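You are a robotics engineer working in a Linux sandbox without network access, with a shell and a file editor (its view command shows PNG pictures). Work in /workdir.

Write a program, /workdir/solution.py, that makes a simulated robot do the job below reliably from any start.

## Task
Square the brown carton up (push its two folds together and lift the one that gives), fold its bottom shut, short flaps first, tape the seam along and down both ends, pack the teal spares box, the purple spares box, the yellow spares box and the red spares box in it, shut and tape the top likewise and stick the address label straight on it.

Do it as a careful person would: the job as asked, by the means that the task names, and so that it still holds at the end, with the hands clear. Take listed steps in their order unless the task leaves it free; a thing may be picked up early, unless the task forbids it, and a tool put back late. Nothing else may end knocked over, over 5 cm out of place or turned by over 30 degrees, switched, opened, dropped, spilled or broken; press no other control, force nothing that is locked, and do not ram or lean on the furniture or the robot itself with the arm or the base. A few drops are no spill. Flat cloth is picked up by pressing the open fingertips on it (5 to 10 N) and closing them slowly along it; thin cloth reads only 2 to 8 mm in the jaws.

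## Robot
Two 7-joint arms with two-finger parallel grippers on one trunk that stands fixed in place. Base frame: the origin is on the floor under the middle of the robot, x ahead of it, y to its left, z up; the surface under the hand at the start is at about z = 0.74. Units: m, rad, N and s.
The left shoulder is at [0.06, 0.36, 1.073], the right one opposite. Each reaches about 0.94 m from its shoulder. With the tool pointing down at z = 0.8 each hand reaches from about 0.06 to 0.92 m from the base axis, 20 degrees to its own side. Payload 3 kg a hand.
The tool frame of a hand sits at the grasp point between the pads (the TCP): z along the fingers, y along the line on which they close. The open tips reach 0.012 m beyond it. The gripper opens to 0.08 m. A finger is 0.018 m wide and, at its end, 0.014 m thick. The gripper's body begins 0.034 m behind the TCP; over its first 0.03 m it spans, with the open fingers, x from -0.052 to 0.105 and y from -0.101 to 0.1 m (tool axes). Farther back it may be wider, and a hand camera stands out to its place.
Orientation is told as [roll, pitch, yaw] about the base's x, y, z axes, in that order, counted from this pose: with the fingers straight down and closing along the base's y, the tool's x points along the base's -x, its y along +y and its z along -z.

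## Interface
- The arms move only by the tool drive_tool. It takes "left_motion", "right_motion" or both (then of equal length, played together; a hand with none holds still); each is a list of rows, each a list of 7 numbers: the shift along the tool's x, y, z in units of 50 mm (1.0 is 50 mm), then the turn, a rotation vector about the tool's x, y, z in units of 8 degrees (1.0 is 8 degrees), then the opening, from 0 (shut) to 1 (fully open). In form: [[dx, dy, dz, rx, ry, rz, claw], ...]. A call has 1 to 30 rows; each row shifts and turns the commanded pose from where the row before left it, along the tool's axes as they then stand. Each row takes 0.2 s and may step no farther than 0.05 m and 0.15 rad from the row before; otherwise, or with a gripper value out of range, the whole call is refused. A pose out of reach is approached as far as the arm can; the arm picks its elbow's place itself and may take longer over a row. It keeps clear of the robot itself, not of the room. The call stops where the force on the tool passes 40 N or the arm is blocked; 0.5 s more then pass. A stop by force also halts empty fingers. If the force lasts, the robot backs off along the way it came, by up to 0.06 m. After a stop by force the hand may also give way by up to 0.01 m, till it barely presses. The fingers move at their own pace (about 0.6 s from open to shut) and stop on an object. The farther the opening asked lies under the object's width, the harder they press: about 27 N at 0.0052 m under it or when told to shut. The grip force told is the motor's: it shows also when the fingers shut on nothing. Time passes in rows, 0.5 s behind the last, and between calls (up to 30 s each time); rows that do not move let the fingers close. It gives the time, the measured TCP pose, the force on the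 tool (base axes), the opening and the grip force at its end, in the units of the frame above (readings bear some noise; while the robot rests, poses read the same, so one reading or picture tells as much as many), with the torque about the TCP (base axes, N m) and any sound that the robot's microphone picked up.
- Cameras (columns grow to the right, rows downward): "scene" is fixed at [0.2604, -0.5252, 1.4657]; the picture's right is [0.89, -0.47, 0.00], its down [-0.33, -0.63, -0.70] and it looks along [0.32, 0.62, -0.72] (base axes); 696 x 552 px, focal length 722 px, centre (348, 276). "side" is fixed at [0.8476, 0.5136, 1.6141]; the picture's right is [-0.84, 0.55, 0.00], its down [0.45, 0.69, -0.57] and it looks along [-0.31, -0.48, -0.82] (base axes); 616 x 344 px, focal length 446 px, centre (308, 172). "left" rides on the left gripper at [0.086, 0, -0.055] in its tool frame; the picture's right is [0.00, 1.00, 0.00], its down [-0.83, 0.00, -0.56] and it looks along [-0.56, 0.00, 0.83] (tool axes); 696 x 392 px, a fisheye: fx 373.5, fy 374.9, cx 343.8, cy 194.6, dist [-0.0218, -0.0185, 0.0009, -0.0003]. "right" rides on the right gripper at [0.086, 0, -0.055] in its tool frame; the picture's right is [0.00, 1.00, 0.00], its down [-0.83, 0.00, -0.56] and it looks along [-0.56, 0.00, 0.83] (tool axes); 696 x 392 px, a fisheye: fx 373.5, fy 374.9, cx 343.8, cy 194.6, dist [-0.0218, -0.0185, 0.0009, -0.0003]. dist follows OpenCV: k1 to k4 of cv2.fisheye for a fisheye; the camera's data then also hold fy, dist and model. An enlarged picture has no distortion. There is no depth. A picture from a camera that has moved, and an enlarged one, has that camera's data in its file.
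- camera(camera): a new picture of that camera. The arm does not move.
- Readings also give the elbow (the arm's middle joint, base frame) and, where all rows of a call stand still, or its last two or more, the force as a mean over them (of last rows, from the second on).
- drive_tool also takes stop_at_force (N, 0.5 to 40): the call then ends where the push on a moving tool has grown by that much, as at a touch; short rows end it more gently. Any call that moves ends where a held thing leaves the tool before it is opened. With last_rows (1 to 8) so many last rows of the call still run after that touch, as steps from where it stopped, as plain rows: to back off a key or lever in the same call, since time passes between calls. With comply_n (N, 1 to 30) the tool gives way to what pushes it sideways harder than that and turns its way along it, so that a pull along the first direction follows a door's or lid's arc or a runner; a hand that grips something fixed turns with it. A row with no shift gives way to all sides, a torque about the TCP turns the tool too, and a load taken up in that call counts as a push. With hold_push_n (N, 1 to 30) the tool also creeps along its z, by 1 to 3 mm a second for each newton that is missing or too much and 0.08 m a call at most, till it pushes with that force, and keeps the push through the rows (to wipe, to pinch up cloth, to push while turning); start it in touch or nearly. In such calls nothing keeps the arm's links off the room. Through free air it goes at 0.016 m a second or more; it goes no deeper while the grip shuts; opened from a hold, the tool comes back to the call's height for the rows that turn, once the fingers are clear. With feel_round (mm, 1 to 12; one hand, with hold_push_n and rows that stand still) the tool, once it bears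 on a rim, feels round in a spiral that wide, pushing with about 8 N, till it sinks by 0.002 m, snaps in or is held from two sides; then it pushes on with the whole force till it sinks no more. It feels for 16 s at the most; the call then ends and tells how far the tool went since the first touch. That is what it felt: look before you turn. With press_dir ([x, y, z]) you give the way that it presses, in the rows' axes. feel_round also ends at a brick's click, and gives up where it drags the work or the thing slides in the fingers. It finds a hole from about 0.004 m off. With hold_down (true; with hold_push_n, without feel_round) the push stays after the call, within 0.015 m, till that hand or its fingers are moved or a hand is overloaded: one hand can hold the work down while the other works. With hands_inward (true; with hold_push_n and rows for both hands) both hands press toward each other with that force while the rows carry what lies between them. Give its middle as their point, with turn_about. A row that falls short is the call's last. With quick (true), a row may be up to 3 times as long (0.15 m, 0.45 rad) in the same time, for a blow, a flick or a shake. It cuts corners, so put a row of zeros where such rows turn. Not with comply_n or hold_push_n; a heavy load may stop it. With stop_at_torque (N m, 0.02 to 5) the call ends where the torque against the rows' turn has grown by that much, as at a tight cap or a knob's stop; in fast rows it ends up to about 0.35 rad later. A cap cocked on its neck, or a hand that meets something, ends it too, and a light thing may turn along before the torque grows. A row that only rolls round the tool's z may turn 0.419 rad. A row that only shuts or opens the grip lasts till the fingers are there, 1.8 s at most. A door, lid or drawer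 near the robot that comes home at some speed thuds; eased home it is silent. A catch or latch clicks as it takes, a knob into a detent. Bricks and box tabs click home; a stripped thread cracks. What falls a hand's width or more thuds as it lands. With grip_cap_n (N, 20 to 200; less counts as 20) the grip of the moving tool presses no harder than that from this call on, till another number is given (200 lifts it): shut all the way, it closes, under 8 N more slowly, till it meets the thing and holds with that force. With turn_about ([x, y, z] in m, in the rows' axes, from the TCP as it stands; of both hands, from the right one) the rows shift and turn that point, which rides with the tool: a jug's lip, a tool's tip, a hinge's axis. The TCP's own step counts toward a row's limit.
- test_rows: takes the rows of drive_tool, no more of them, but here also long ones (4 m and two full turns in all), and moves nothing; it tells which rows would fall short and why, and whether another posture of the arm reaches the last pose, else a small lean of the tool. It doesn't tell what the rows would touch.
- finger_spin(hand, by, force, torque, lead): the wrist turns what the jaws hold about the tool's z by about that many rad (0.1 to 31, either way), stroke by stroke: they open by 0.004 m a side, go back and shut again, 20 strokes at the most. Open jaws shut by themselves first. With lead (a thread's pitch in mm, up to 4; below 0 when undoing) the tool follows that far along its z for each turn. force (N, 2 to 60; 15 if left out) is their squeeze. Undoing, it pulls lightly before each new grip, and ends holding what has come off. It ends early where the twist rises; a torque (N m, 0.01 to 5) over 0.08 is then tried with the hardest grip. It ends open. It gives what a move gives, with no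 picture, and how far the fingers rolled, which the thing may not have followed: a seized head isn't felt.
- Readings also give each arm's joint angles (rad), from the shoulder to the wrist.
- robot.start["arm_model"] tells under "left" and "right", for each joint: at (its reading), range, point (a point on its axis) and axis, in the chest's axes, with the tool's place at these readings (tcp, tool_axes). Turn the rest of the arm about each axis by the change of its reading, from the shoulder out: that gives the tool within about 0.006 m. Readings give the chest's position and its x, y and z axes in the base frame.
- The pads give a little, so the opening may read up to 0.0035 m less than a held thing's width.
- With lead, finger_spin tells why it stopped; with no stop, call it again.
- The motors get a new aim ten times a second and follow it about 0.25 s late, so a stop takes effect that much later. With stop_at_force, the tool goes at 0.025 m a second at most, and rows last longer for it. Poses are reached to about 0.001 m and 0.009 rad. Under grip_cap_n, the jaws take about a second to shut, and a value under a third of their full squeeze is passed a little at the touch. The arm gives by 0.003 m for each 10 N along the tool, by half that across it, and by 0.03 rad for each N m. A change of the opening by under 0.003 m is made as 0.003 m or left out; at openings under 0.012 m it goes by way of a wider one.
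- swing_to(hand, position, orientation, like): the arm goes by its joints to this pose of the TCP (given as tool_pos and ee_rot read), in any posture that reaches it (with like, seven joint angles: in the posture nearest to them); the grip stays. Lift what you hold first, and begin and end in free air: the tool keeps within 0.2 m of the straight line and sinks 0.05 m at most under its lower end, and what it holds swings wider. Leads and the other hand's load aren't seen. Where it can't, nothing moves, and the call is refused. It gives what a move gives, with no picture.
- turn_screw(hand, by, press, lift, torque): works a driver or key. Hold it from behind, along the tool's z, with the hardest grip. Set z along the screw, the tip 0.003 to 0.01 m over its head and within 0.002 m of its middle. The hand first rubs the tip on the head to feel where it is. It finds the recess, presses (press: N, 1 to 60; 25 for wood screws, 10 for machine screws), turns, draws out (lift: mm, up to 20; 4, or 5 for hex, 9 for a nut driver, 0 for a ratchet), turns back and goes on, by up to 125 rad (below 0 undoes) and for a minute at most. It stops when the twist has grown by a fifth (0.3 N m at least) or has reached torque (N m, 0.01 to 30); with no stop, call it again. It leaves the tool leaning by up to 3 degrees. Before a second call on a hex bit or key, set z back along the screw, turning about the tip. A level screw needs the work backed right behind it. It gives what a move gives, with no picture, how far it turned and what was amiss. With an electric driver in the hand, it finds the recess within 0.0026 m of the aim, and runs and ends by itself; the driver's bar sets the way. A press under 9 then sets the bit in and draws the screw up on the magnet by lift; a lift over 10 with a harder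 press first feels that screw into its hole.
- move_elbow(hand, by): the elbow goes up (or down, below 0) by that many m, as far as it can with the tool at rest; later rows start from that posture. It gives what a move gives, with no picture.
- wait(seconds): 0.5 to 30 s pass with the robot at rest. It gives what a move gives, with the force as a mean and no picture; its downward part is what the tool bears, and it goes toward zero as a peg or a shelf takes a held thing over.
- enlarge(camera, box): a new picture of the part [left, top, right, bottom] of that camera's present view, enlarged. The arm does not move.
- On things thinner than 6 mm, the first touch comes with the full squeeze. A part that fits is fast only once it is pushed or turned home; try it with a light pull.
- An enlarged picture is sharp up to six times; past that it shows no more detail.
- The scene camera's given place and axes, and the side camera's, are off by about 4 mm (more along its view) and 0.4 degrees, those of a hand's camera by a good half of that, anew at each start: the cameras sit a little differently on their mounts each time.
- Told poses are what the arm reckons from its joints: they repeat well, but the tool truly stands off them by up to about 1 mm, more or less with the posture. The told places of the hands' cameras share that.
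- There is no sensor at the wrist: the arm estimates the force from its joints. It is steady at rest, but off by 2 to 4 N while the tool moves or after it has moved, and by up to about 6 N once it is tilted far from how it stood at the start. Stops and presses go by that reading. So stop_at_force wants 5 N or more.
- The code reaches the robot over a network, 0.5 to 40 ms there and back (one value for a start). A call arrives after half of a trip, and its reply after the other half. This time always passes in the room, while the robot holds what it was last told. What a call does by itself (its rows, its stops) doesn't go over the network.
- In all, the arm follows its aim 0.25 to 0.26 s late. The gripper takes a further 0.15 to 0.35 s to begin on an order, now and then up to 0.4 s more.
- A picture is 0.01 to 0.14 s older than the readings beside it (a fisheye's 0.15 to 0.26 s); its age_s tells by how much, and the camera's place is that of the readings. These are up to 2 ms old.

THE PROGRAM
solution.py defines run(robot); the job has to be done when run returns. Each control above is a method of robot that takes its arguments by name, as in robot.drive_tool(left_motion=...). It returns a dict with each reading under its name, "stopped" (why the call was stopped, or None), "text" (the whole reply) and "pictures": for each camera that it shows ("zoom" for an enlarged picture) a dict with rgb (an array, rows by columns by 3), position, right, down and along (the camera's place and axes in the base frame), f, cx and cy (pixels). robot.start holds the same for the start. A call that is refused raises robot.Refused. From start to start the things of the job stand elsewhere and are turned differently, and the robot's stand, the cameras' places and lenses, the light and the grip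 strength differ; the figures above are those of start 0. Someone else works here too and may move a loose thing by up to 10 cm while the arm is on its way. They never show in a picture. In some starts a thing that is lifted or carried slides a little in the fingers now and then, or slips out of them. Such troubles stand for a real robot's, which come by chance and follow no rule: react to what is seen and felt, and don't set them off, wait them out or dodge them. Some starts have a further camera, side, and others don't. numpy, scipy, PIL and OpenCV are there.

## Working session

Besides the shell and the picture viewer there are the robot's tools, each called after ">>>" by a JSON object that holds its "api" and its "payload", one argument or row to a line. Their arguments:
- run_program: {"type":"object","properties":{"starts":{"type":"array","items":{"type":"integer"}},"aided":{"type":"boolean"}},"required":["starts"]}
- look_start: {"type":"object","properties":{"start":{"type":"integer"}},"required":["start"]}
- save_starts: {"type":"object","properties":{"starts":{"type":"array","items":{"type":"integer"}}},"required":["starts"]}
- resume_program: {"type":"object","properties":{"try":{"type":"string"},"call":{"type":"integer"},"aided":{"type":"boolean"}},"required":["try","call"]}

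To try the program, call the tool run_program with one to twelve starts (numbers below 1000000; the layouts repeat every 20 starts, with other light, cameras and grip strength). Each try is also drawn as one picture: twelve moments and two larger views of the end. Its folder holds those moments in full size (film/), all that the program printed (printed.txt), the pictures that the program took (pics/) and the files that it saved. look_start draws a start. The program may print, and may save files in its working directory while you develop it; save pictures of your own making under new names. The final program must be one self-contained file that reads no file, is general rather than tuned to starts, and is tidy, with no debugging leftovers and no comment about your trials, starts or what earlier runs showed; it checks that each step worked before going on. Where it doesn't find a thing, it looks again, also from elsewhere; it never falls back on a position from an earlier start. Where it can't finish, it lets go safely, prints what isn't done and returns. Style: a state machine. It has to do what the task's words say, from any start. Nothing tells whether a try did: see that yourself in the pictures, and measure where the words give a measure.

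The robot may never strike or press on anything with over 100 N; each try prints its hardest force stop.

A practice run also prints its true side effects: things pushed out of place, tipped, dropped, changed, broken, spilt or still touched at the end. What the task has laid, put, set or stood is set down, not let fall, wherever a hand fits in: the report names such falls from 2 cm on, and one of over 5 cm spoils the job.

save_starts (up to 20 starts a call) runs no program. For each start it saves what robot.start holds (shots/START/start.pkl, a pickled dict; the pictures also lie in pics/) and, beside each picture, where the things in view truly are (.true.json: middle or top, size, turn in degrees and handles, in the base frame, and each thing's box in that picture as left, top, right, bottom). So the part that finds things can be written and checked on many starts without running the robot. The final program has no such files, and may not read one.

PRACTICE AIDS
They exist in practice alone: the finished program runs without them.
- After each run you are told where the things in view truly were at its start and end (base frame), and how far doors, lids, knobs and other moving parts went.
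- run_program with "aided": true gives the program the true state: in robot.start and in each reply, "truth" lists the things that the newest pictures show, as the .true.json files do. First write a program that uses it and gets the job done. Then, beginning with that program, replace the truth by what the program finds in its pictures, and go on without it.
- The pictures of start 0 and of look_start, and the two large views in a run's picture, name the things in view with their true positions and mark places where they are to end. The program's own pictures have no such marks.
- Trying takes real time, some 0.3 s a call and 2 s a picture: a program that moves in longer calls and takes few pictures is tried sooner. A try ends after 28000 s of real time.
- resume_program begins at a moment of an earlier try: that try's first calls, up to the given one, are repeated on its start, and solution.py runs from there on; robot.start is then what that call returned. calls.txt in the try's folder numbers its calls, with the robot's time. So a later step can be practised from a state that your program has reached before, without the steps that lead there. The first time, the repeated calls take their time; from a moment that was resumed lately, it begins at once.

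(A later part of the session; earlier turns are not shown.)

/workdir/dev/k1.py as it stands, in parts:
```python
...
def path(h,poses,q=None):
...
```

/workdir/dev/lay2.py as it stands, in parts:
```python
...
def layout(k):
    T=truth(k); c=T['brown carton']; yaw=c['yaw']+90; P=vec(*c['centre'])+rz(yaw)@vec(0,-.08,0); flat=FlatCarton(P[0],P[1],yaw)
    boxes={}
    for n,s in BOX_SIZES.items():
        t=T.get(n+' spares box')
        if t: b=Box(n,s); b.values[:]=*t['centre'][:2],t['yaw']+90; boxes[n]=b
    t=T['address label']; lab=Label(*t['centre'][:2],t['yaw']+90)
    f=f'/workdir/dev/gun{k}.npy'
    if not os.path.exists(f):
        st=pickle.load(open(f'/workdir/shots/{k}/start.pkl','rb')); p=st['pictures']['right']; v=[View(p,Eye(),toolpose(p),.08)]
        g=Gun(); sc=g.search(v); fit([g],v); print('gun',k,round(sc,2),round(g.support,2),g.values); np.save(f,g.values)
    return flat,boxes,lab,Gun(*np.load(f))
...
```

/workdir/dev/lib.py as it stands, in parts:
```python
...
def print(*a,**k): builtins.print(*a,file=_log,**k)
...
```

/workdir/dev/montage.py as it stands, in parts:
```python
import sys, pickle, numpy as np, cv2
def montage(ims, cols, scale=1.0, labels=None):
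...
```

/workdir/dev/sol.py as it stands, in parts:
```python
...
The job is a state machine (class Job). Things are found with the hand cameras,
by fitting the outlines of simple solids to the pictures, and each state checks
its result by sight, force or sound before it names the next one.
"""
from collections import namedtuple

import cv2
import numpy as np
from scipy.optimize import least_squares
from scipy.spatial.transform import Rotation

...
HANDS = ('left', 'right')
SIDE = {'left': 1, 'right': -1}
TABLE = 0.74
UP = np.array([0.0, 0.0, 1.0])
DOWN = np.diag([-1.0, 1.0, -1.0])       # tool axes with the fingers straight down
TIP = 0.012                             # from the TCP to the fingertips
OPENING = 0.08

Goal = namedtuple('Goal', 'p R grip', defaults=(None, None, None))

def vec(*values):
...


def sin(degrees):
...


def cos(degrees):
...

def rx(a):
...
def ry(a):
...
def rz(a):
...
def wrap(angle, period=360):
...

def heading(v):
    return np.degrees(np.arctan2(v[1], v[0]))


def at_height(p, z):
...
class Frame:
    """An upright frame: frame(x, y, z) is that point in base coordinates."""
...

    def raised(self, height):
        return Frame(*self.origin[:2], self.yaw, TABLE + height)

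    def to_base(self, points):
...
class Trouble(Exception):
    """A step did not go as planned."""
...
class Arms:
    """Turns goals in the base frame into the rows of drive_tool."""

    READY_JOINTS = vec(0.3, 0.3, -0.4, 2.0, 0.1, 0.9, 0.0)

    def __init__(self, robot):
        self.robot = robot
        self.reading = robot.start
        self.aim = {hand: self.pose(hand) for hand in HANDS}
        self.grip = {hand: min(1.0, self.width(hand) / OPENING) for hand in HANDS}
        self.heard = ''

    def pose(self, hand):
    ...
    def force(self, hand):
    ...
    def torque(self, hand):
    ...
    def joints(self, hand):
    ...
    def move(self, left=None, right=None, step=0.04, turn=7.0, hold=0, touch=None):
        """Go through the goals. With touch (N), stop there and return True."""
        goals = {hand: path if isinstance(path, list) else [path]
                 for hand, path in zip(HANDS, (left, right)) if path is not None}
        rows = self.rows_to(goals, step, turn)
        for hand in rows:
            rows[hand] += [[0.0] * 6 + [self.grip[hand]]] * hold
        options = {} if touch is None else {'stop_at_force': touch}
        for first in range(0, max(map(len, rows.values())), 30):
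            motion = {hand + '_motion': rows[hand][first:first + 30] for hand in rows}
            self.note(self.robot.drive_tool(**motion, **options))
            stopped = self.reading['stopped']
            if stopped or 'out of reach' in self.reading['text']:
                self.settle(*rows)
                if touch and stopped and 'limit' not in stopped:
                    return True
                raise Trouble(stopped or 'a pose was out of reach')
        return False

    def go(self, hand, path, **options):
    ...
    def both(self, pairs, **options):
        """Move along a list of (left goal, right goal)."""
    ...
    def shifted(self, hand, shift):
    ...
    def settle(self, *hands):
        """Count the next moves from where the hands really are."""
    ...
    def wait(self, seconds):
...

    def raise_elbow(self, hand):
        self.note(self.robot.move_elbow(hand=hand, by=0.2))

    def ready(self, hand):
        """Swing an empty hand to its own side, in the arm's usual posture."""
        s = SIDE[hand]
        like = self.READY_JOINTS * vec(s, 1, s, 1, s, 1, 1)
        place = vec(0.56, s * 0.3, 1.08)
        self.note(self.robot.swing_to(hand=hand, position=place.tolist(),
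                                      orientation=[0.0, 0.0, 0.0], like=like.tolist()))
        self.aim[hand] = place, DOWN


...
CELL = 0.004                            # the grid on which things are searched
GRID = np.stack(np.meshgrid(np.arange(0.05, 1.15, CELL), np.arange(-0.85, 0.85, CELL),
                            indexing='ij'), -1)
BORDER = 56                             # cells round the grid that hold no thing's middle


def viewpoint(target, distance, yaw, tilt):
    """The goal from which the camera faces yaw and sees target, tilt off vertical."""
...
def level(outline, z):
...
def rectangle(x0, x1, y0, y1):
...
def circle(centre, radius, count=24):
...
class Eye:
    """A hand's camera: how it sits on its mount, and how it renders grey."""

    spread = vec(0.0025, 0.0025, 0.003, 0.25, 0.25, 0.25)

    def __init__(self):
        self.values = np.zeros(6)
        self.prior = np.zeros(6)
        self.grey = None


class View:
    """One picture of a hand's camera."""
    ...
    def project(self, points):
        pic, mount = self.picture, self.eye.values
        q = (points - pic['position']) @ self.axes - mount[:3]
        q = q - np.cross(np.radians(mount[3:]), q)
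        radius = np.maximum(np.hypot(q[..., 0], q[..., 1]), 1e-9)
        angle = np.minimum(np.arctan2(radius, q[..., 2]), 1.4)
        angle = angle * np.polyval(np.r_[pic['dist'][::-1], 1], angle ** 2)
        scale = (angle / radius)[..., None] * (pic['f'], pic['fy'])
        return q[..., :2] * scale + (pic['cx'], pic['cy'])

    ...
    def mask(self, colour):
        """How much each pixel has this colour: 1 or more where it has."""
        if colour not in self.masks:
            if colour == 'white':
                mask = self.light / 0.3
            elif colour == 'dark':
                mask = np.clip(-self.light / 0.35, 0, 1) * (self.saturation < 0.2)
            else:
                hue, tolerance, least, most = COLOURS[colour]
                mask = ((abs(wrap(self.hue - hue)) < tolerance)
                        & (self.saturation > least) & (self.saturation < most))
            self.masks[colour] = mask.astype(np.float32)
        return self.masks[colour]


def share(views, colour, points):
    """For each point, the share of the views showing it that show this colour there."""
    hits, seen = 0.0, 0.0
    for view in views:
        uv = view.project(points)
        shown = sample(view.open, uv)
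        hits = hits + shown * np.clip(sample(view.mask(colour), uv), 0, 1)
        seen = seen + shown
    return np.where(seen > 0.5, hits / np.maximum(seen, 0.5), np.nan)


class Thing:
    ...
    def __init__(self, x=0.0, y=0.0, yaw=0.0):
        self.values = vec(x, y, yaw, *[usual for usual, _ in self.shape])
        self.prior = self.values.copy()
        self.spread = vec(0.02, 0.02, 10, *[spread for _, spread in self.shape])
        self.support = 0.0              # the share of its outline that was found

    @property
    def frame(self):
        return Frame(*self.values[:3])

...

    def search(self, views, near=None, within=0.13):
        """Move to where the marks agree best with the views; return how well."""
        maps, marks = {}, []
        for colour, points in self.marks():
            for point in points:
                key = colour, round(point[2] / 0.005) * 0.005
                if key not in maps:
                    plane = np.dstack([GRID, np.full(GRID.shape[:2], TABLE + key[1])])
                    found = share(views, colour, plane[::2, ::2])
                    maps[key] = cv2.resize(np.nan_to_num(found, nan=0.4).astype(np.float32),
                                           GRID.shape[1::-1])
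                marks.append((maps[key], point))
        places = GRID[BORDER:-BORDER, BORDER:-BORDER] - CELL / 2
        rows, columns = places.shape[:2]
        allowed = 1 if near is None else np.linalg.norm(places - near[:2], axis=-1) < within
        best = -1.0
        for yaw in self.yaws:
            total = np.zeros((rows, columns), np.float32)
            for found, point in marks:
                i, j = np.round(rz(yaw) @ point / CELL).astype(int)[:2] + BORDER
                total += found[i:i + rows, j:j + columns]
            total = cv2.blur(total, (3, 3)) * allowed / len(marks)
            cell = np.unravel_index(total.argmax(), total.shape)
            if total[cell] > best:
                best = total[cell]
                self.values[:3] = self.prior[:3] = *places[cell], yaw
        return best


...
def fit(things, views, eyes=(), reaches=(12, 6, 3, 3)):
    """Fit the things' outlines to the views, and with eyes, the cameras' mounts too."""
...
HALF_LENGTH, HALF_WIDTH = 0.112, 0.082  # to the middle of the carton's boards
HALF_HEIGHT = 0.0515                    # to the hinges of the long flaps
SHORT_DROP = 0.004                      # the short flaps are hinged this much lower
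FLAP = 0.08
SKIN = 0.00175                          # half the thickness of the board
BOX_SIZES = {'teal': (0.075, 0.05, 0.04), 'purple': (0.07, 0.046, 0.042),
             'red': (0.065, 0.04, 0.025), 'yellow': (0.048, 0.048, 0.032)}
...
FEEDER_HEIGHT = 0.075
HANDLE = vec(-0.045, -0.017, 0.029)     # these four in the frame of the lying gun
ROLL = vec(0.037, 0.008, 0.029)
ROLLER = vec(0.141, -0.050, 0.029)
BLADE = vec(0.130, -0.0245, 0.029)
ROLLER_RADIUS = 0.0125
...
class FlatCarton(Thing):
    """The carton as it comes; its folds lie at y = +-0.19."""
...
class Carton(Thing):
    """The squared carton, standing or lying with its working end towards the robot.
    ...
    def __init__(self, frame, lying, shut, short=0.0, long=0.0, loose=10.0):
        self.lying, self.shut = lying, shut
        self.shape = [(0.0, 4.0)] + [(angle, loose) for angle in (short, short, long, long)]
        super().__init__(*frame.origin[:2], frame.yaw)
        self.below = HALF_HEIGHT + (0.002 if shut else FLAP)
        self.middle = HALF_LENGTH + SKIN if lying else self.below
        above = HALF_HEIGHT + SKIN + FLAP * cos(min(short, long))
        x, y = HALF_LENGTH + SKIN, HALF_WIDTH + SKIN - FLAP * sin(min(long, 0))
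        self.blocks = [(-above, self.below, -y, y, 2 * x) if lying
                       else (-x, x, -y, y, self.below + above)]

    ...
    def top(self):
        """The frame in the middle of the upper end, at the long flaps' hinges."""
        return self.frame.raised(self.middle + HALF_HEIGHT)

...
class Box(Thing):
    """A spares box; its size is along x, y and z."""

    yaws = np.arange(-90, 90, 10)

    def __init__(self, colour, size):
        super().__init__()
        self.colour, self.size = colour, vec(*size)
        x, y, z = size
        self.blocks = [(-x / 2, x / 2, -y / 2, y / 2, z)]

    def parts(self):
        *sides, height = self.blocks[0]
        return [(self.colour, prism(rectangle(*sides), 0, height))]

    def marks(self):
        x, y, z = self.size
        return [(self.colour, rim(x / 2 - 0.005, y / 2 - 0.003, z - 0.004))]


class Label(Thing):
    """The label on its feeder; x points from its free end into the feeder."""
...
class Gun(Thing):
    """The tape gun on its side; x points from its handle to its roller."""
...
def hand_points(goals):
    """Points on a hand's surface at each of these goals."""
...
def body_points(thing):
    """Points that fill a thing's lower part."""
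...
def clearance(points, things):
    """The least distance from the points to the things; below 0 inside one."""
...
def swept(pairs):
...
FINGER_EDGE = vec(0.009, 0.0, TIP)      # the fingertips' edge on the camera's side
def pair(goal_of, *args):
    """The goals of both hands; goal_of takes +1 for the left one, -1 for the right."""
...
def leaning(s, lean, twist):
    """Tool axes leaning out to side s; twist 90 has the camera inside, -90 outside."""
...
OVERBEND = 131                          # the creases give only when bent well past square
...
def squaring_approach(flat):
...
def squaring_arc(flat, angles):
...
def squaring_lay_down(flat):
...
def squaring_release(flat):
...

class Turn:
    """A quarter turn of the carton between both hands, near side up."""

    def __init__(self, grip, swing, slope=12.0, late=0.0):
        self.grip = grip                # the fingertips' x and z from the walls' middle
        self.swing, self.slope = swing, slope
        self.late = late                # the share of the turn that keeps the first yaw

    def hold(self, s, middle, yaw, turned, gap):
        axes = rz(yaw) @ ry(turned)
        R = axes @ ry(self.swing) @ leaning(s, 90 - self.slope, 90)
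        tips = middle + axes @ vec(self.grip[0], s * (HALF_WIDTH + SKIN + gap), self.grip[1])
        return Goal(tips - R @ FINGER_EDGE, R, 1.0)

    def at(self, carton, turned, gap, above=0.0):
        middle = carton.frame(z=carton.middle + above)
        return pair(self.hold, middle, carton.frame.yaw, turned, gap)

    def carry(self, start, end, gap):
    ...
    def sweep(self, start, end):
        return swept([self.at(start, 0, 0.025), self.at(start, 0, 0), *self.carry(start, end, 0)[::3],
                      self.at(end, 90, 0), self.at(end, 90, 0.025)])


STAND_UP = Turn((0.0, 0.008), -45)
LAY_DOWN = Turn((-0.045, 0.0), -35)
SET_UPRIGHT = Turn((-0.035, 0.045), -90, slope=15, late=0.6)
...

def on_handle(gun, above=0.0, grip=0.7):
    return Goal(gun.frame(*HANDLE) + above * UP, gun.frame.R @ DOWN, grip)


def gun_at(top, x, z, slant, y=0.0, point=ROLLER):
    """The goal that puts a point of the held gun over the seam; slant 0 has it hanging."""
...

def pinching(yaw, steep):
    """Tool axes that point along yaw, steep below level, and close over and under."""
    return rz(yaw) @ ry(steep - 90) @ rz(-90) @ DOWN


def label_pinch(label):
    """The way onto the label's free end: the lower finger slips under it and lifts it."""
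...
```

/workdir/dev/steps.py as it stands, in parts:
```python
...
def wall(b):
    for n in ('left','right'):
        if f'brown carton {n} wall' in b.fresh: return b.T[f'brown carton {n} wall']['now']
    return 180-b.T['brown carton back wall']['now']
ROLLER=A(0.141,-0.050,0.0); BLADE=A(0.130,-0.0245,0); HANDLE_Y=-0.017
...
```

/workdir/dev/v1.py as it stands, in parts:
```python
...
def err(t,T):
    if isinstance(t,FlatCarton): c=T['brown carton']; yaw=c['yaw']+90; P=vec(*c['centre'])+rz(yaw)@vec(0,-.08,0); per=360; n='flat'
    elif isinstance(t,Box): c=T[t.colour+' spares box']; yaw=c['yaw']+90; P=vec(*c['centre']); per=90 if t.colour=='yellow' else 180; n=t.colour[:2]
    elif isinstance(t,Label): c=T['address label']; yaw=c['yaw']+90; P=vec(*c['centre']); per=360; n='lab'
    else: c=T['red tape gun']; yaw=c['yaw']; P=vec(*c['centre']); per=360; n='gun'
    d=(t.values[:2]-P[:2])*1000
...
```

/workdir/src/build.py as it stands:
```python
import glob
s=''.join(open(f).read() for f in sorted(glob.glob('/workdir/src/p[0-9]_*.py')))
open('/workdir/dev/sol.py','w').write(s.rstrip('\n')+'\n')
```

View /workdir/v/m.png

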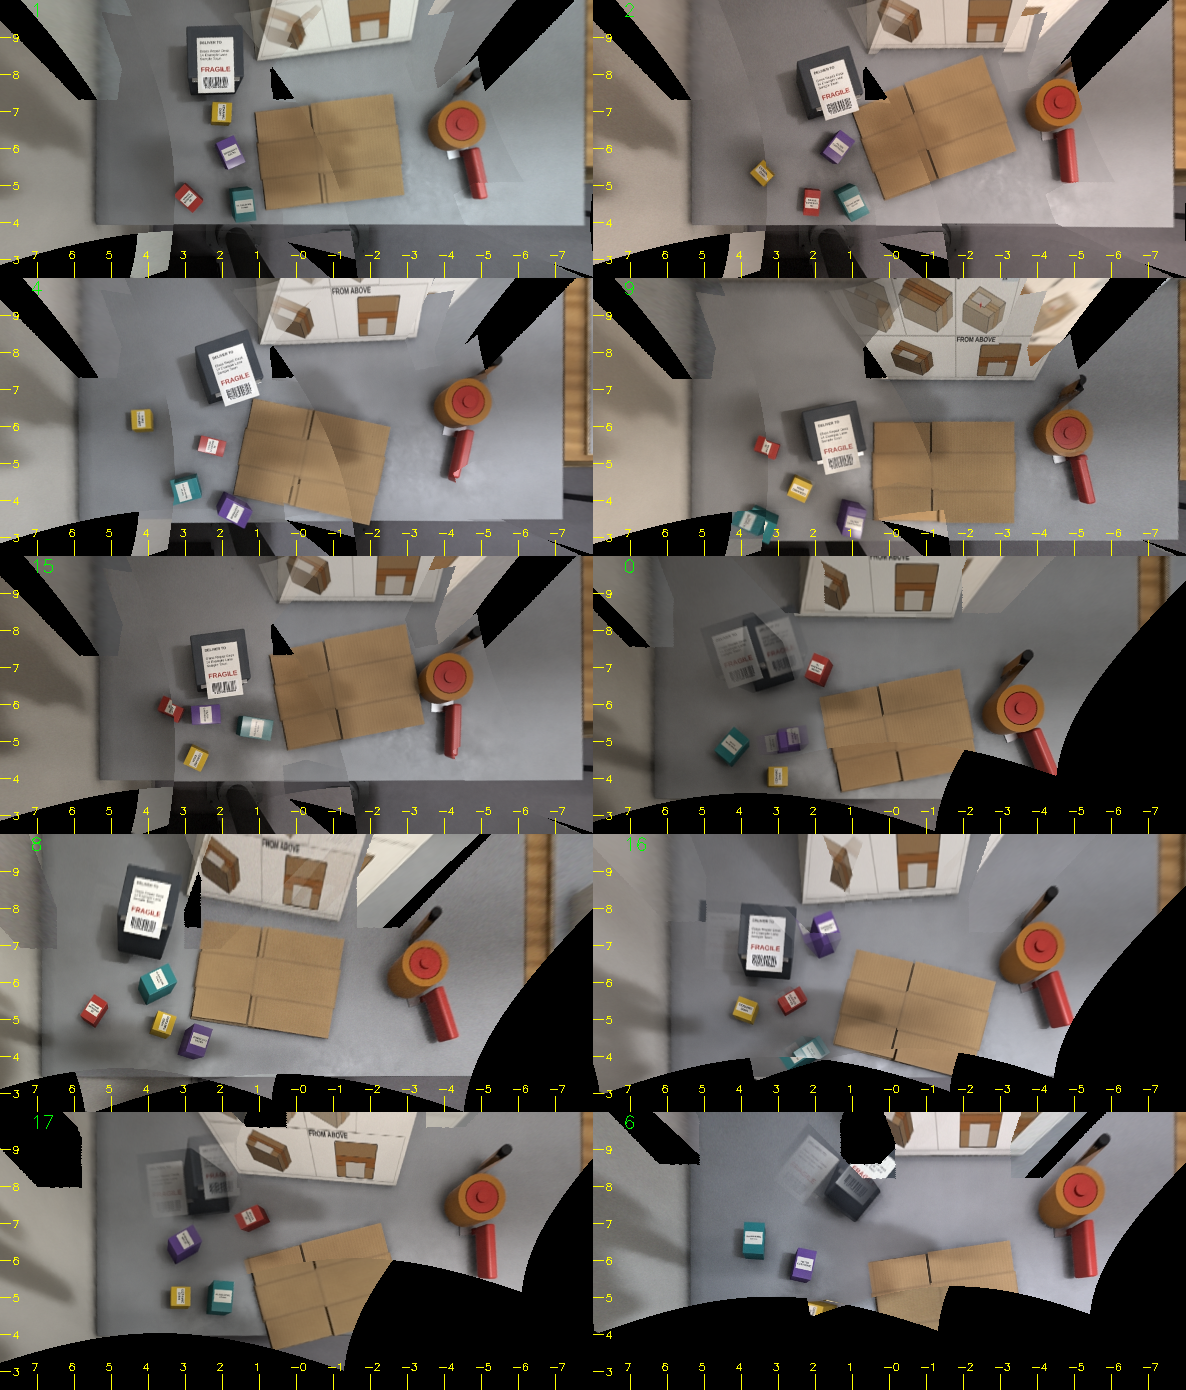

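```bash
cd /workdir; ls runs/064_start19/pics runs/063_start19/pics runs/052_start19/pics | tr '\n' ' '; python3 - <<'EOF'
import glob,cv2,sys,json
sys.path.insert(0,'dev')
from montage import montage
fs=[f for r in ('052','063','064') for f in sorted(glob.glob(f'runs/{r}_start19/pics/*.png')) if ('left' in f or 'right' in f) and '000_' not in f][-6:]
cv2.imwrite('v/m.png',montage([cv2.imread(f)[::-1,::-1].copy() for f in fs],3,0.7,[f[5:8]+f.split('/')[-1] for f in fs]))
EOF
```

```text
runs/052_start19/pics: 112_left.json 112_left.png 116_left.json 116_left.png  runs/063_start19/pics: 222_scene.json 222_scene.png 238_scene.json 238_scene.png 254_scene.json 254_scene.png 260_scene.json 260_scene.png 270_left.json 270_left.png 273_left.json 273_left.png 277_scene.json 277_scene.png  runs/064_start19/pics: 279_scene.json 279_scene.png 282_left.json 282_left.png 283_zoom.json 283_zoom.png 285_left.json 285_left.png 286_zoom.json 286_zoom.png 288_left.json 288_left.png 289_zoom.json 289_zoom.png 
```

View /workdir/v/m.png

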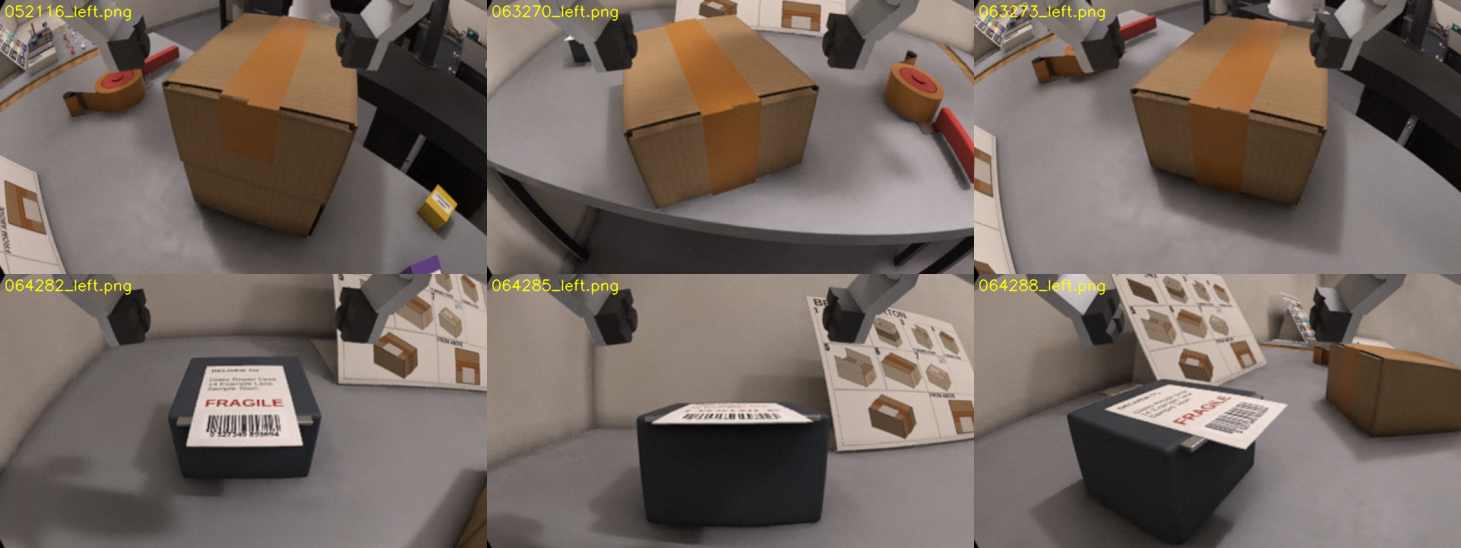

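```bash
cd /workdir/src; python3 - <<'EOF'
s=open('p1_base.py').read()
a=s.index("    def raise_elbow")
s=s[:a]+'''    def travel(self, left=None, right=None, **options):
        """Go up, across and down to the goals, turning the wrist the way that it can."""
        paths = {}
        for hand, goal in zip(HANDS, (left, right)):
            if goal is not None:
                p, R = self.aim[hand]
                start, end = (at_height(q, max(q[2], TRAVEL_HEIGHT)) for q in (p, goal.p))
                midway = rz((twist(hand, R) + twist(hand, goal.R)) / 2) @ DOWN
                paths[hand] = [Goal(start), Goal((start + end) / 2, midway),
                               goal._replace(p=end), goal]
        self.move(**paths, **options)

    def rest(self, *hands):
        """Take empty hands to their own sides, and their arms to the usual posture."""
        places = {hand: vec(0.54, SIDE[hand] * 0.3, TRAVEL_HEIGHT + 0.02) for hand in hands}
        self.travel(**{hand: Goal(places[hand], DOWN, 1.0) for hand in hands})
        for hand in hands:
            s = SIDE[hand]
            usual = self.USUAL_JOINTS * vec(s, 1, s, 1, s, 1, 1)
            if abs(self.joints(hand) - usual).max() > 0.8:
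                self.note(self.robot.swing_to(hand=hand, position=places[hand].tolist(),
                                              orientation=[0.0] * 3, like=usual.tolist()))
        self.settle(*hands)


'''
s=s.replace("READY_JOINTS = vec(0.3, 0.3, -0.4, 2.0, 0.1, 0.9, 0.0)","USUAL_JOINTS = vec(0.1, 0.1, -0.2, 2.0, 0.0, 1.1, 0.0)")
s=s.replace("OPENING = 0.08\n","OPENING = 0.08\nTRAVEL_HEIGHT = 1.07                    # of the TCP: above all that stands on the table\n")
s=s.replace('''def heading(v):
    return np.degrees(np.arctan2(v[1], v[0]))
''','''def twist(hand, R):
    """How far a tool is turned about the vertical, within the range of its wrist."""
    *_, z, w = Rotation.from_matrix(R @ DOWN).as_quat()
    middle = 5 if hand == 'left' else 85
    return middle + wrap(np.degrees(2 * np.arctan2(z, w)) - middle)
''')
s=s.replace("from scipy.optimize import least_squares\n","").replace("from collections import namedtuple\n","from collections import Counter, namedtuple\nfrom itertools import product\n")
s=s.replace('''    def raised(self, height):
        return Frame(*self.origin[:2], self.yaw, TABLE + height)
''','''    def moved(self, x=0.0, y=0.0, z=0.0):
        x, y, z = self(x, y, z)
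        return Frame(x, y, self.yaw, z)
''')
open('p1_base.py','w').write(s)

s=open('p2_vision.py').read()
s=s.replace("""            elif colour == 'dark':""","""            elif colour == 'dim':
                mask = 1 - self.light / 0.3
            elif colour == 'dark':""")
s=s.replace('''    def search(self, views, near=None, within=0.13):
        """Move to where the marks agree best with the views; return how well."""''','''    def search(self, views, allowed):
        """Move to the allowed place where the marks agree best with the views."""''')
s=s.replace('''        places = GRID[BORDER:-BORDER, BORDER:-BORDER] - CELL / 2
        rows, columns = places.shape[:2]
        allowed = 1 if near is None else np.linalg.norm(places - near[:2], axis=-1) < within
        best = -1.0
''','''        rows, columns = PLACES.shape[:2]
        self.values[3:] = self.prior[3:]
        best = -1.0
''')
s=s.replace('''*places[cell], yaw
        return best
''','''*PLACES[cell], yaw
''')
s=s.replace("hold no thing's middle\n","hold no thing's middle\nPLACES = GRID[BORDER:-BORDER, BORDER:-BORDER]\n")
s=s.replace('''                    found = share(views, colour, plane[::2, ::2])
                    maps[key] = cv2.resize(np.nan_to_num(found, nan=0.4).astype(np.float32),
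                                           GRID.shape[1::-1])
''','''                    maps[key] = np.nan_to_num(share(views, colour, plane), nan=0.4)
''')
s=s.replace('''def share(views''','''def around(point, radius):
    """The places within radius of a point."""
    return np.linalg.norm(PLACES - point[:2], axis=-1) < radius


def share(views''')
s=s.replace("""        self.support = 0.0              # the share of its outline that was found
""","""        self.support = 0.0              # the share of its outline that was found
        self.base = TABLE               # the height of what it stands on
""")
s=s.replace("return Frame(*self.values[:3])","return Frame(*self.values[:3], self.base)")
s=s.replace("np.full(GRID.shape[:2], TABLE + key[1])","np.full(GRID.shape[:2], self.base + key[1])")
s=s.replace("(0.0025, 0.0025, 0.003,","(0.0025, 0.0025, 0.003,").replace("angle = angle * np.polyval(np.r_[pic['dist'][::-1], 1], angle ** 2)","angle = angle * np.polyval([*pic['dist'][::-1], 1], angle ** 2)")
open('p2_vision.py','w').write(s)

s=open('p3_things.py').read()
s=s.replace("HALF_HEIGHT = 0.0515 ","HALF_HEIGHT = 0.051  ").replace("(0.002 if shut else FLAP)","(SKIN if shut else FLAP)")
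s=s.replace("self.frame.raised(self.middle + HALF_HEIGHT)","self.frame.moved(z=self.middle + HALF_HEIGHT)")
s+='''class Leaflet(Thing):
    """The leaflet that leans back behind the work; its foot lies along y."""

    yaws = np.arange(-30, 31, 3)
    blocks = [(0.51 * (z - 0.033), 0.25, -0.21, 0.21, z) for z in np.linspace(0.033, 0.265, 8)]

    @staticmethod
    def on_sheet(points):
        return np.c_[points[:, 0] * sin(27), points[:, 1], points[:, 0] * cos(27)]

    def parts(self):
        return [('white', self.on_sheet(rectangle(0, 0.297, -0.21, 0.21))[None])]

    def marks(self):
        along = np.linspace(-0.2, 0.2, 11)
        sides = np.array([(0.035, -1), (0.035, 1), (0.07, -1), (0.07, 1)])
        return [('white', self.on_sheet(np.r_[np.c_[0 * along + 0.008, along], sides * (1, 0.203)])),
                ('dim', self.on_sheet(np.r_[np.c_[0 * along - 0.012, along], sides * (1, 0.222)]))]


'''
open('p3_things.py','w').write(s)

s=open('p4_poses.py').read()
s=s.replace('''    def hold(self, s, middle, yaw, turned, gap):
        axes = rz(yaw) @ ry(turned)
        R = axes @ ry(self.swing) @ leaning(s, 90 - self.slope, 90)
''','''    def hold(self, s, middle, yaw, turned, gap, swing=None):
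        axes = rz(yaw) @ ry(turned)
        R = axes @ ry(self.swing if swing is None else swing) @ leaning(s, 90 - self.slope, 90)
''')
s=s.replace('''    def at(self, carton, turned, gap, above=0.0):
        middle = carton.frame(z=carton.middle + above)
        return pair(self.hold, middle, carton.frame.yaw, turned, gap)
''','''    def at(self, carton, turned, gap, above=0.0, swing=None):
        middle = carton.frame(z=carton.middle + above)
        return pair(self.hold, middle, carton.frame.yaw, turned, gap, swing)
''')
s=s.replace('''        return swept([self.at(start, 0, 0.025), self.at(start, 0, 0), *self.carry(start, end, 0)[::3],
                      self.at(end, 90, 0), self.at(end, 90, 0.025)])
''','''        """Points of all the room that the hands and the carton need."""
        pairs = [self.at(start, 0, 0.025), *self.carry(start, end, 0)[::3], self.at(end, 90, 0.025)]
        return np.concatenate([swept(pairs), body_points(start), body_points(end)])
''')
s=s.replace("STAND_UP = Turn((0.0, 0.008), -45)","STAND_UP = Turn((-0.005, 0.025), -50)")
s=s.replace('''class Turn:''','''def squaring_sweep(flat):
    pairs = (squaring_approach(flat) + squaring_arc(flat, np.linspace(2, OVERBEND, 14))
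             + squaring_lay_down(flat)[::4] + squaring_release(flat))
    return swept(pairs)


def over_side(s, carton):
    """Halfway between fingers down and a hold on the carton's side."""
    return Goal(carton.frame(0, s * 0.17, carton.middle + 0.2),
                carton.frame.R @ leaning(s, 30, 60), 1.0)


class Turn:''')
s=s.replace('''def on_handle(gun''','''def box_grasps(box, packing):
    """Goals that hold a box; for packing, across its width and off its middle."""
    for quarter in range(4):
        yaw = wrap(box.frame.yaw + 90 * quarter)
        length, width = box.size[quarter % 2], box.size[1 - quarter % 2]
        if abs(yaw - 5) > 150 or width > (length if packing else 0.071):
            continue
        spare = length / 2 - 0.01
        choices = ([(PACKING_TILT, min(spare, 0.054 - length / 2))] if packing
                   else product((0, -20, 20, 40), (0, 0.7 * spare, -0.7 * spare)))
        for tilt, back in choices:
            place = box.frame(z=box.size[2] - 0.002) - back * rz(yaw)[:, 0]
            yield Goal(place, rz(yaw) @ ry(tilt) @ DOWN, min(1.0, (width + 0.018) / OPENING))


PACKING_TILT = 6


def backed(goal, distance):
    return goal._replace(p=goal.p - distance * goal.R[:, 2])


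def best_grasp(box, packing, obstacles):
    """The grasp that keeps best clear of the obstacles, or None."""
    best, best_score = None, -np.inf
    for goal in box_grasps(box, packing):
        points = hand_points([backed(goal, distance) for distance in (0, 0.03, 0.07)])
        lifted = body_points(box) + UP * 0.005 - 0.045 * goal.R[:, 2]
        room = min(clearance(points, obstacles), clearance(lifted, obstacles) + 0.004,
                   points[:, 2].min() - TABLE)
        score = (min(room, 0.015) - 0.004 * np.hypot(*goal.R[:2, 2])
                 - 0.1 * np.linalg.norm((goal.p - box.frame())[:2])
                 - 0.00002 * abs(twist('left', goal.R)) - 0.1 * max(points[:, 1].max() - 0.48, 0))
        if room > 0.004 and score > best_score:
            best, best_score = goal, score
    return best


def on_handle(gun''')
s=s.replace('''def pinching(''','''def gun_points(goal):
    """Points of the hand and of the gun in it."""
    outline = np.concatenate([level(circle(ROLL, 0.055), z) for z in (0, 0.058)])
    return np.concatenate([hand_points([goal]), (outline - HANDLE) @ (goal.R @ DOWN).T + goal.p])


def pinching(''')
open('p4_poses.py','w').write(s)
EOF
cat > p5_job.py <<'EOF'
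# ------------------------------------------------------------------- the job

FOUND = 0.6                             # the share of an outline that has to be seen
ROOM = 0.006                            # the least gap between a hand and a thing
USUAL_PLACE = Frame(0.535, -0.09, 27)   # where both arms reach all round the carton
TAPE_LEG = 0.046                        # how far the tape goes down each end
LABEL_OFFSET = 0.039                    # the label's middle lies this far beside the seam
STEPS = ('square the carton up', 'fold its bottom shut', 'tape its bottom', 'pack the boxes',
         'fold its top shut', 'tape its top', 'stick the label on')


class Job:
    """The state machine: each state is a method that returns the next one."""

    def __init__(self, robot):
        self.robot = robot
        self.arms = Arms(robot)
        self.eyes = {hand: Eye() for hand in HANDS}
        self.carton, self.label = FlatCarton(), Label()
        self.leaflet, self.gun = Leaflet(), Gun()
        self.boxes = [Box(colour, size) for colour, size in BOX_SIZES.items()]
        self.place = USUAL_PLACE
        self.gun_home = None
        self.piles = {-1: TABLE + 2 * SKIN, 1: TABLE + 2 * SKIN}
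        self.held = None                # the goal at which a held thing may be put down
        self.done = 0                   # how many of the STEPS
        self.troubles = Counter()

    def run(self):
        state = self.survey
        while state:
            try:
                state = state()
            except (Trouble, self.robot.Refused) as trouble:
                print(f'{state.__name__}: {trouble}')
                self.troubles[state.__name__] += 1
                if not self.let_go() or self.troubles[state.__name__] > 3:
                    break
        if self.done < len(STEPS):
            print('Not done:', ', '.join(STEPS[self.done:]))

    def let_go(self):
        """Put down what is held and take both hands away; False if that fails."""
        arms = self.arms
        for _ in range(3):
            try:
                arms.settle(*HANDS)
                arms.move(*(backed(Goal(*arms.aim[hand]), 0.025) for hand in HANDS), step=0.01)
                if self.held:
                    self.put_down(*self.held)
                arms.rest(*HANDS)
                return True
            except (Trouble, self.robot.Refused) as trouble:
                print(f'letting go: {trouble}')
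        return False

    # ---- looking

    def shoot(self, *hands):
        return [View(self.robot.camera(camera=hand)['pictures'][hand], self.eyes[hand],
                     self.arms.pose(hand), self.arms.width(hand)) for hand in hands]

    def look(self, **goals):
        self.arms.travel(**goals, hold=1)
        return self.shoot(*goals)

    def overview(self, yaw=0):
        return self.look(left=viewpoint(vec(0.55, 0.28, TABLE), 0.53, yaw, 6),
                         right=viewpoint(vec(0.55, -0.24, TABLE), 0.53, yaw, 6))

    def find(self, thing, views):
        """Search for a thing near where it was, then everywhere; True if it is found."""
        before = thing.values.copy()
        for allowed in (around(before, 0.13), around(before, 3)):
            if isinstance(thing, Box):
                allowed &= ~around(self.gun.frame(*ROLL), 0.07) & ~around(self.gun.frame(-0.09), 0.08)
            if allowed.any():
                thing.search(views, allowed)
                fit([thing], views)
                if thing.support > FOUND:
                    return True
        thing.values[:] = before
        return False

    def still_there(self, thing, views):
        """Refine a thing's place from close by; True if it has not been moved."""
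        before = thing.values.copy()
        fit([thing], views, reaches=(10, 5, 3))
        shift = thing.values - before
        return thing.support > FOUND and np.hypot(*shift[:2]) < 0.008 and abs(shift[2]) < 6

    def locate(self, *things):
        """Find things on the table, looking from other sides for those that are missed."""
        for yaw in (0, 70, -70):
            views = self.overview(yaw)
            things = [thing for thing in things if not self.find(thing, views)]
            if not things:
                return
        raise Trouble('not found: ' + ', '.join(type(thing).__name__ for thing in things))

    def look_at_carton(self, *guesses):
        """See which of the guesses the carton is; return its index and the views."""
        for swing in (35, -25):
            frame = guesses[0].frame
            target = frame(z=getattr(guesses[0], 'middle', 0.0))
            views = self.look(**{hand: viewpoint(target, 0.45, frame.yaw - s * 90 - swing, 32)
                                 for hand, s in SIDE.items()})
            found = [guess.support if self.find(guess, views) else 0 for guess in guesses]
            if max(found) > FOUND:
                self.carton = guesses[int(np.argmax(found))]
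                return int(np.argmax(found)), views
        raise Trouble('the carton is not as it should be')

    # ---- picking and placing

    def pick_up(self, hand, goal, width):
        """From above the goal, take hold of a thing of that width and lift it."""
        arms = self.arms
        arms.settle(hand)
        arms.go(hand, backed(goal, 0.07))
        if arms.go(hand, goal, step=0.01, hold=1, touch=12):
            raise Trouble('the fingers met something on the way down')
        arms.go(hand, goal._replace(grip=0.0), hold=4)
        self.held = hand, goal
        self.check_hold(hand, width)
        arms.go(hand, backed(goal._replace(grip=0.0), 0.06), step=0.015, hold=1)
        self.check_hold(hand, width)

    def check_hold(self, hand, width):
        if self.arms.width(hand) < 0.005:
            self.held = None
        if not width - 0.005 < self.arms.width(hand) < width + 0.003:
            raise Trouble(f'the {hand} hand does not hold the thing as it should')

    def put_down(self, hand, goal):
        arms = self.arms
        holding = goal._replace(grip=0.0)
        arms.travel(**{hand: backed(holding, 0.07)})
        arms.go(hand, backed(holding, 0.025))
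        arms.go(hand, holding, step=0.005, hold=2, touch=10)
        arms.go(hand, Goal(grip=goal.grip), hold=3)
        self.held = None
        arms.go(hand, backed(goal, 0.08), step=0.02)

    def take_box(self, box, packing, obstacles):
        """Take a box with the left hand, after a last look at it; return the grasp."""
        for last in (False, True):
            grasp = best_grasp(box, packing, obstacles)
            if grasp is None:
                raise Trouble(f'no room for the hand at the {box.colour} box')
            if last:
                break
            if not self.still_there(box, self.look(left=backed(grasp, 0.13)._replace(grip=1.0))):
                raise Trouble(f'the {box.colour} box has moved')
        if np.trace(grasp.R.T @ self.arms.aim['left'][1]) < 2.9:
            self.arms.travel(left=backed(grasp, 0.13))
        across = abs(box.frame.R.T @ grasp.R[:, 1])
        self.pick_up('left', grasp, box.size[across.argmax()])
        return grasp

    def take_gun(self):
        view = viewpoint(self.gun.frame(-0.02), 0.3, self.gun.frame.yaw + 90, 8)
        views = self.look(right=view)
        if not self.find(self.gun, views):
            self.locate(self.gun)
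            raise Trouble('the tape gun has moved')
        views = views + self.look(right=on_handle(self.gun, 0.2, 1.0))
        if not self.still_there(self.gun, views):
            raise Trouble('the tape gun has moved')
        self.pick_up('right', on_handle(self.gun), 0.023)

    # ---- making room

    def fixed(self):
        return [self.label, self.leaflet]

    def others(self, box):
        return [*self.fixed(), self.gun, *(other for other in self.boxes if other is not box)]

    def stages(self, place):
        """The carton at a working place: on its open top, on its side and upright."""
        return (Carton(place, lying=False, shut=False),
                Carton(Frame(*place.origin[:2], 8), lying=True, shut=True),
                Carton(place, lying=False, shut=True, long=-15))

    def work_sweep(self, place):
        """Points of the room that the work at a place needs once the carton stands."""
        inverted, lying, upright = self.stages(place)
        taping = gun_at(upright.top, HALF_LENGTH + 0.03, -TAPE_LEG, -8)
        return np.concatenate([LAY_DOWN.sweep(inverted, lying), SET_UPRIGHT.sweep(lying, upright),
                               gun_points(taping)])

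    def choose_place(self):
        """The working place nearest to the usual one that keeps clear of the fixed things."""
        def merit(shift):
            place = Frame(*(USUAL_PLACE.origin[:2] + shift), USUAL_PLACE.yaw)
            room = min(clearance(self.work_sweep(place), self.fixed()),
                       clearance(hand_points(label_pinch(self.label)), self.stages(place)[2:]))
            return min(room, 0.015) - 0.05 * np.hypot(*shift), *place.origin[:2]
        _, x, y = max(map(merit, product((0, -0.025, -0.05), np.arange(-0.08, 0.03, 0.02))))
        return Frame(x, y, USUAL_PLACE.yaw)

    def opening_sweep(self, flat):
        """Points of the room that squaring the carton and standing it up need."""
        standing = STAND_UP.sweep(Carton(flat, lying=True, shut=False), self.stages(self.place)[0])
        return np.concatenate([squaring_sweep(flat), standing,
                               body_points(FlatCarton(*flat.origin[:2], flat.yaw))])

    def make_room(self, points):
        """Move the gun or one box out of the way; False if all is clear already."""
        upright = self.stages(self.place)[2]
        if clearance(points, [self.gun]) < ROOM / 2:
            self.park_gun(points)
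            return True
        awkward = [box for box in self.boxes if clearance(points, [box]) < ROOM / 2
                   or best_grasp(box, True, [upright, *self.others(box)]) is None]
        if not awkward:
            return False
        nearness = {box: np.linalg.norm(box.frame() - awkward[0].frame()) for box in self.boxes}
        for box in awkward + sorted(self.boxes, key=nearness.get):
            if self.shift_box(box, points, upright):
                return True
        raise Trouble('there is no room for the boxes')

    def park_gun(self, points):
        for distance in np.arange(0.02, 0.15, 0.01):
            parked = Gun(*self.gun.values)
            parked.values[1] -= distance
            if clearance(points, [parked]) > 2 * ROOM:
                break
        self.take_gun()
        self.put_down('right', on_handle(parked))
        self.gun = parked

    def shift_box(self, box, points, upright):
        """Set a box down where it is out of the way and easy to pack, if that can be."""
        obstacles = [self.carton, *self.others(box)]
        grasp = best_grasp(box, False, obstacles)
        if grasp is None:
            return False
        spots = sorted(product(np.arange(0.45, 0.73, 0.03), np.arange(0.17, 0.42, 0.03), (0, 90)),
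                       key=lambda spot: np.hypot(*(spot[:2] - box.values[:2])) + spot[2] / 3000)
        others = [other for other in self.boxes if other is not box]
        easy = [other for other in others if best_grasp(other, True, [upright, *self.others(other)])]
        for x, y, yaw in spots:
            moved = Box(box.colour, box.size)
            moved.values[:] = x, y, yaw + box.frame.yaw - twist('left', grasp.R)
            if (clearance(body_points(moved), obstacles) > 0.025
                    and clearance(points, [moved]) > 2 * ROOM
                    and clearance(hand_points([carried(grasp, box, moved)]), obstacles) > ROOM
                    and best_grasp(moved, True, [upright, *self.others(box)])
                    and all(best_grasp(other, True, [upright, moved, *self.others(other)])
                            for other in easy)):
                grasp = self.take_box(box, False, obstacles)
                self.put_down('left', carried(grasp, box, moved))
                box.values[:] = moved.values
                return True
        return False

    def slide_flat(self, target):
        """Drag the flat carton to the target under the fingertips."""
        def pressing(s, frame, height):
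            return Goal(frame(0, s * 0.09 - 0.03, height + TIP), frame.R @ leaning(s, 0, 0), 0.6)
        arms, flat = self.arms, self.carton.frame
        arms.travel(right=pressing(-1, flat, 0.04))
        arms.go('right', pressing(-1, flat, 0.003), step=0.005, hold=1)
        arms.go('right', pressing(-1, target, 0.003), step=0.005, hold=1)
        arms.go('right', pressing(-1, target, 0.05), step=0.02)

    # ---- states

    def survey(self):
        """Find all things, and learn from several views how the cameras sit."""
        things = [self.carton, self.label, self.leaflet, self.gun, *self.boxes]
        views = self.overview()
        for thing in things:
            self.find(thing, views)
        for yaw in (-75, 85):
            views += self.look(left=viewpoint(vec(0.58, 0.22, TABLE), 0.38, yaw, 10),
                               right=viewpoint(vec(0.58, -0.3, TABLE), 0.38, yaw, 10))
        missed = [thing for thing in things if not self.find(thing, views)]
        seen = [thing for thing in things if thing not in missed + [self.leaflet]]
        fit(seen, views, self.eyes.values(), (10, 6, 4, 3))
        fit([self.leaflet], views)
        if missed:
            self.locate(*missed)
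        self.gun_home = Gun(*self.gun.values)
        self.place = self.choose_place()
        return self.clear

    def clear(self):
        """Make room round the flat carton and at the working place."""
        self.locate(self.carton, self.gun, *self.boxes)
        flat = self.carton.frame
        for distance in np.arange(0, 0.11, 0.01):
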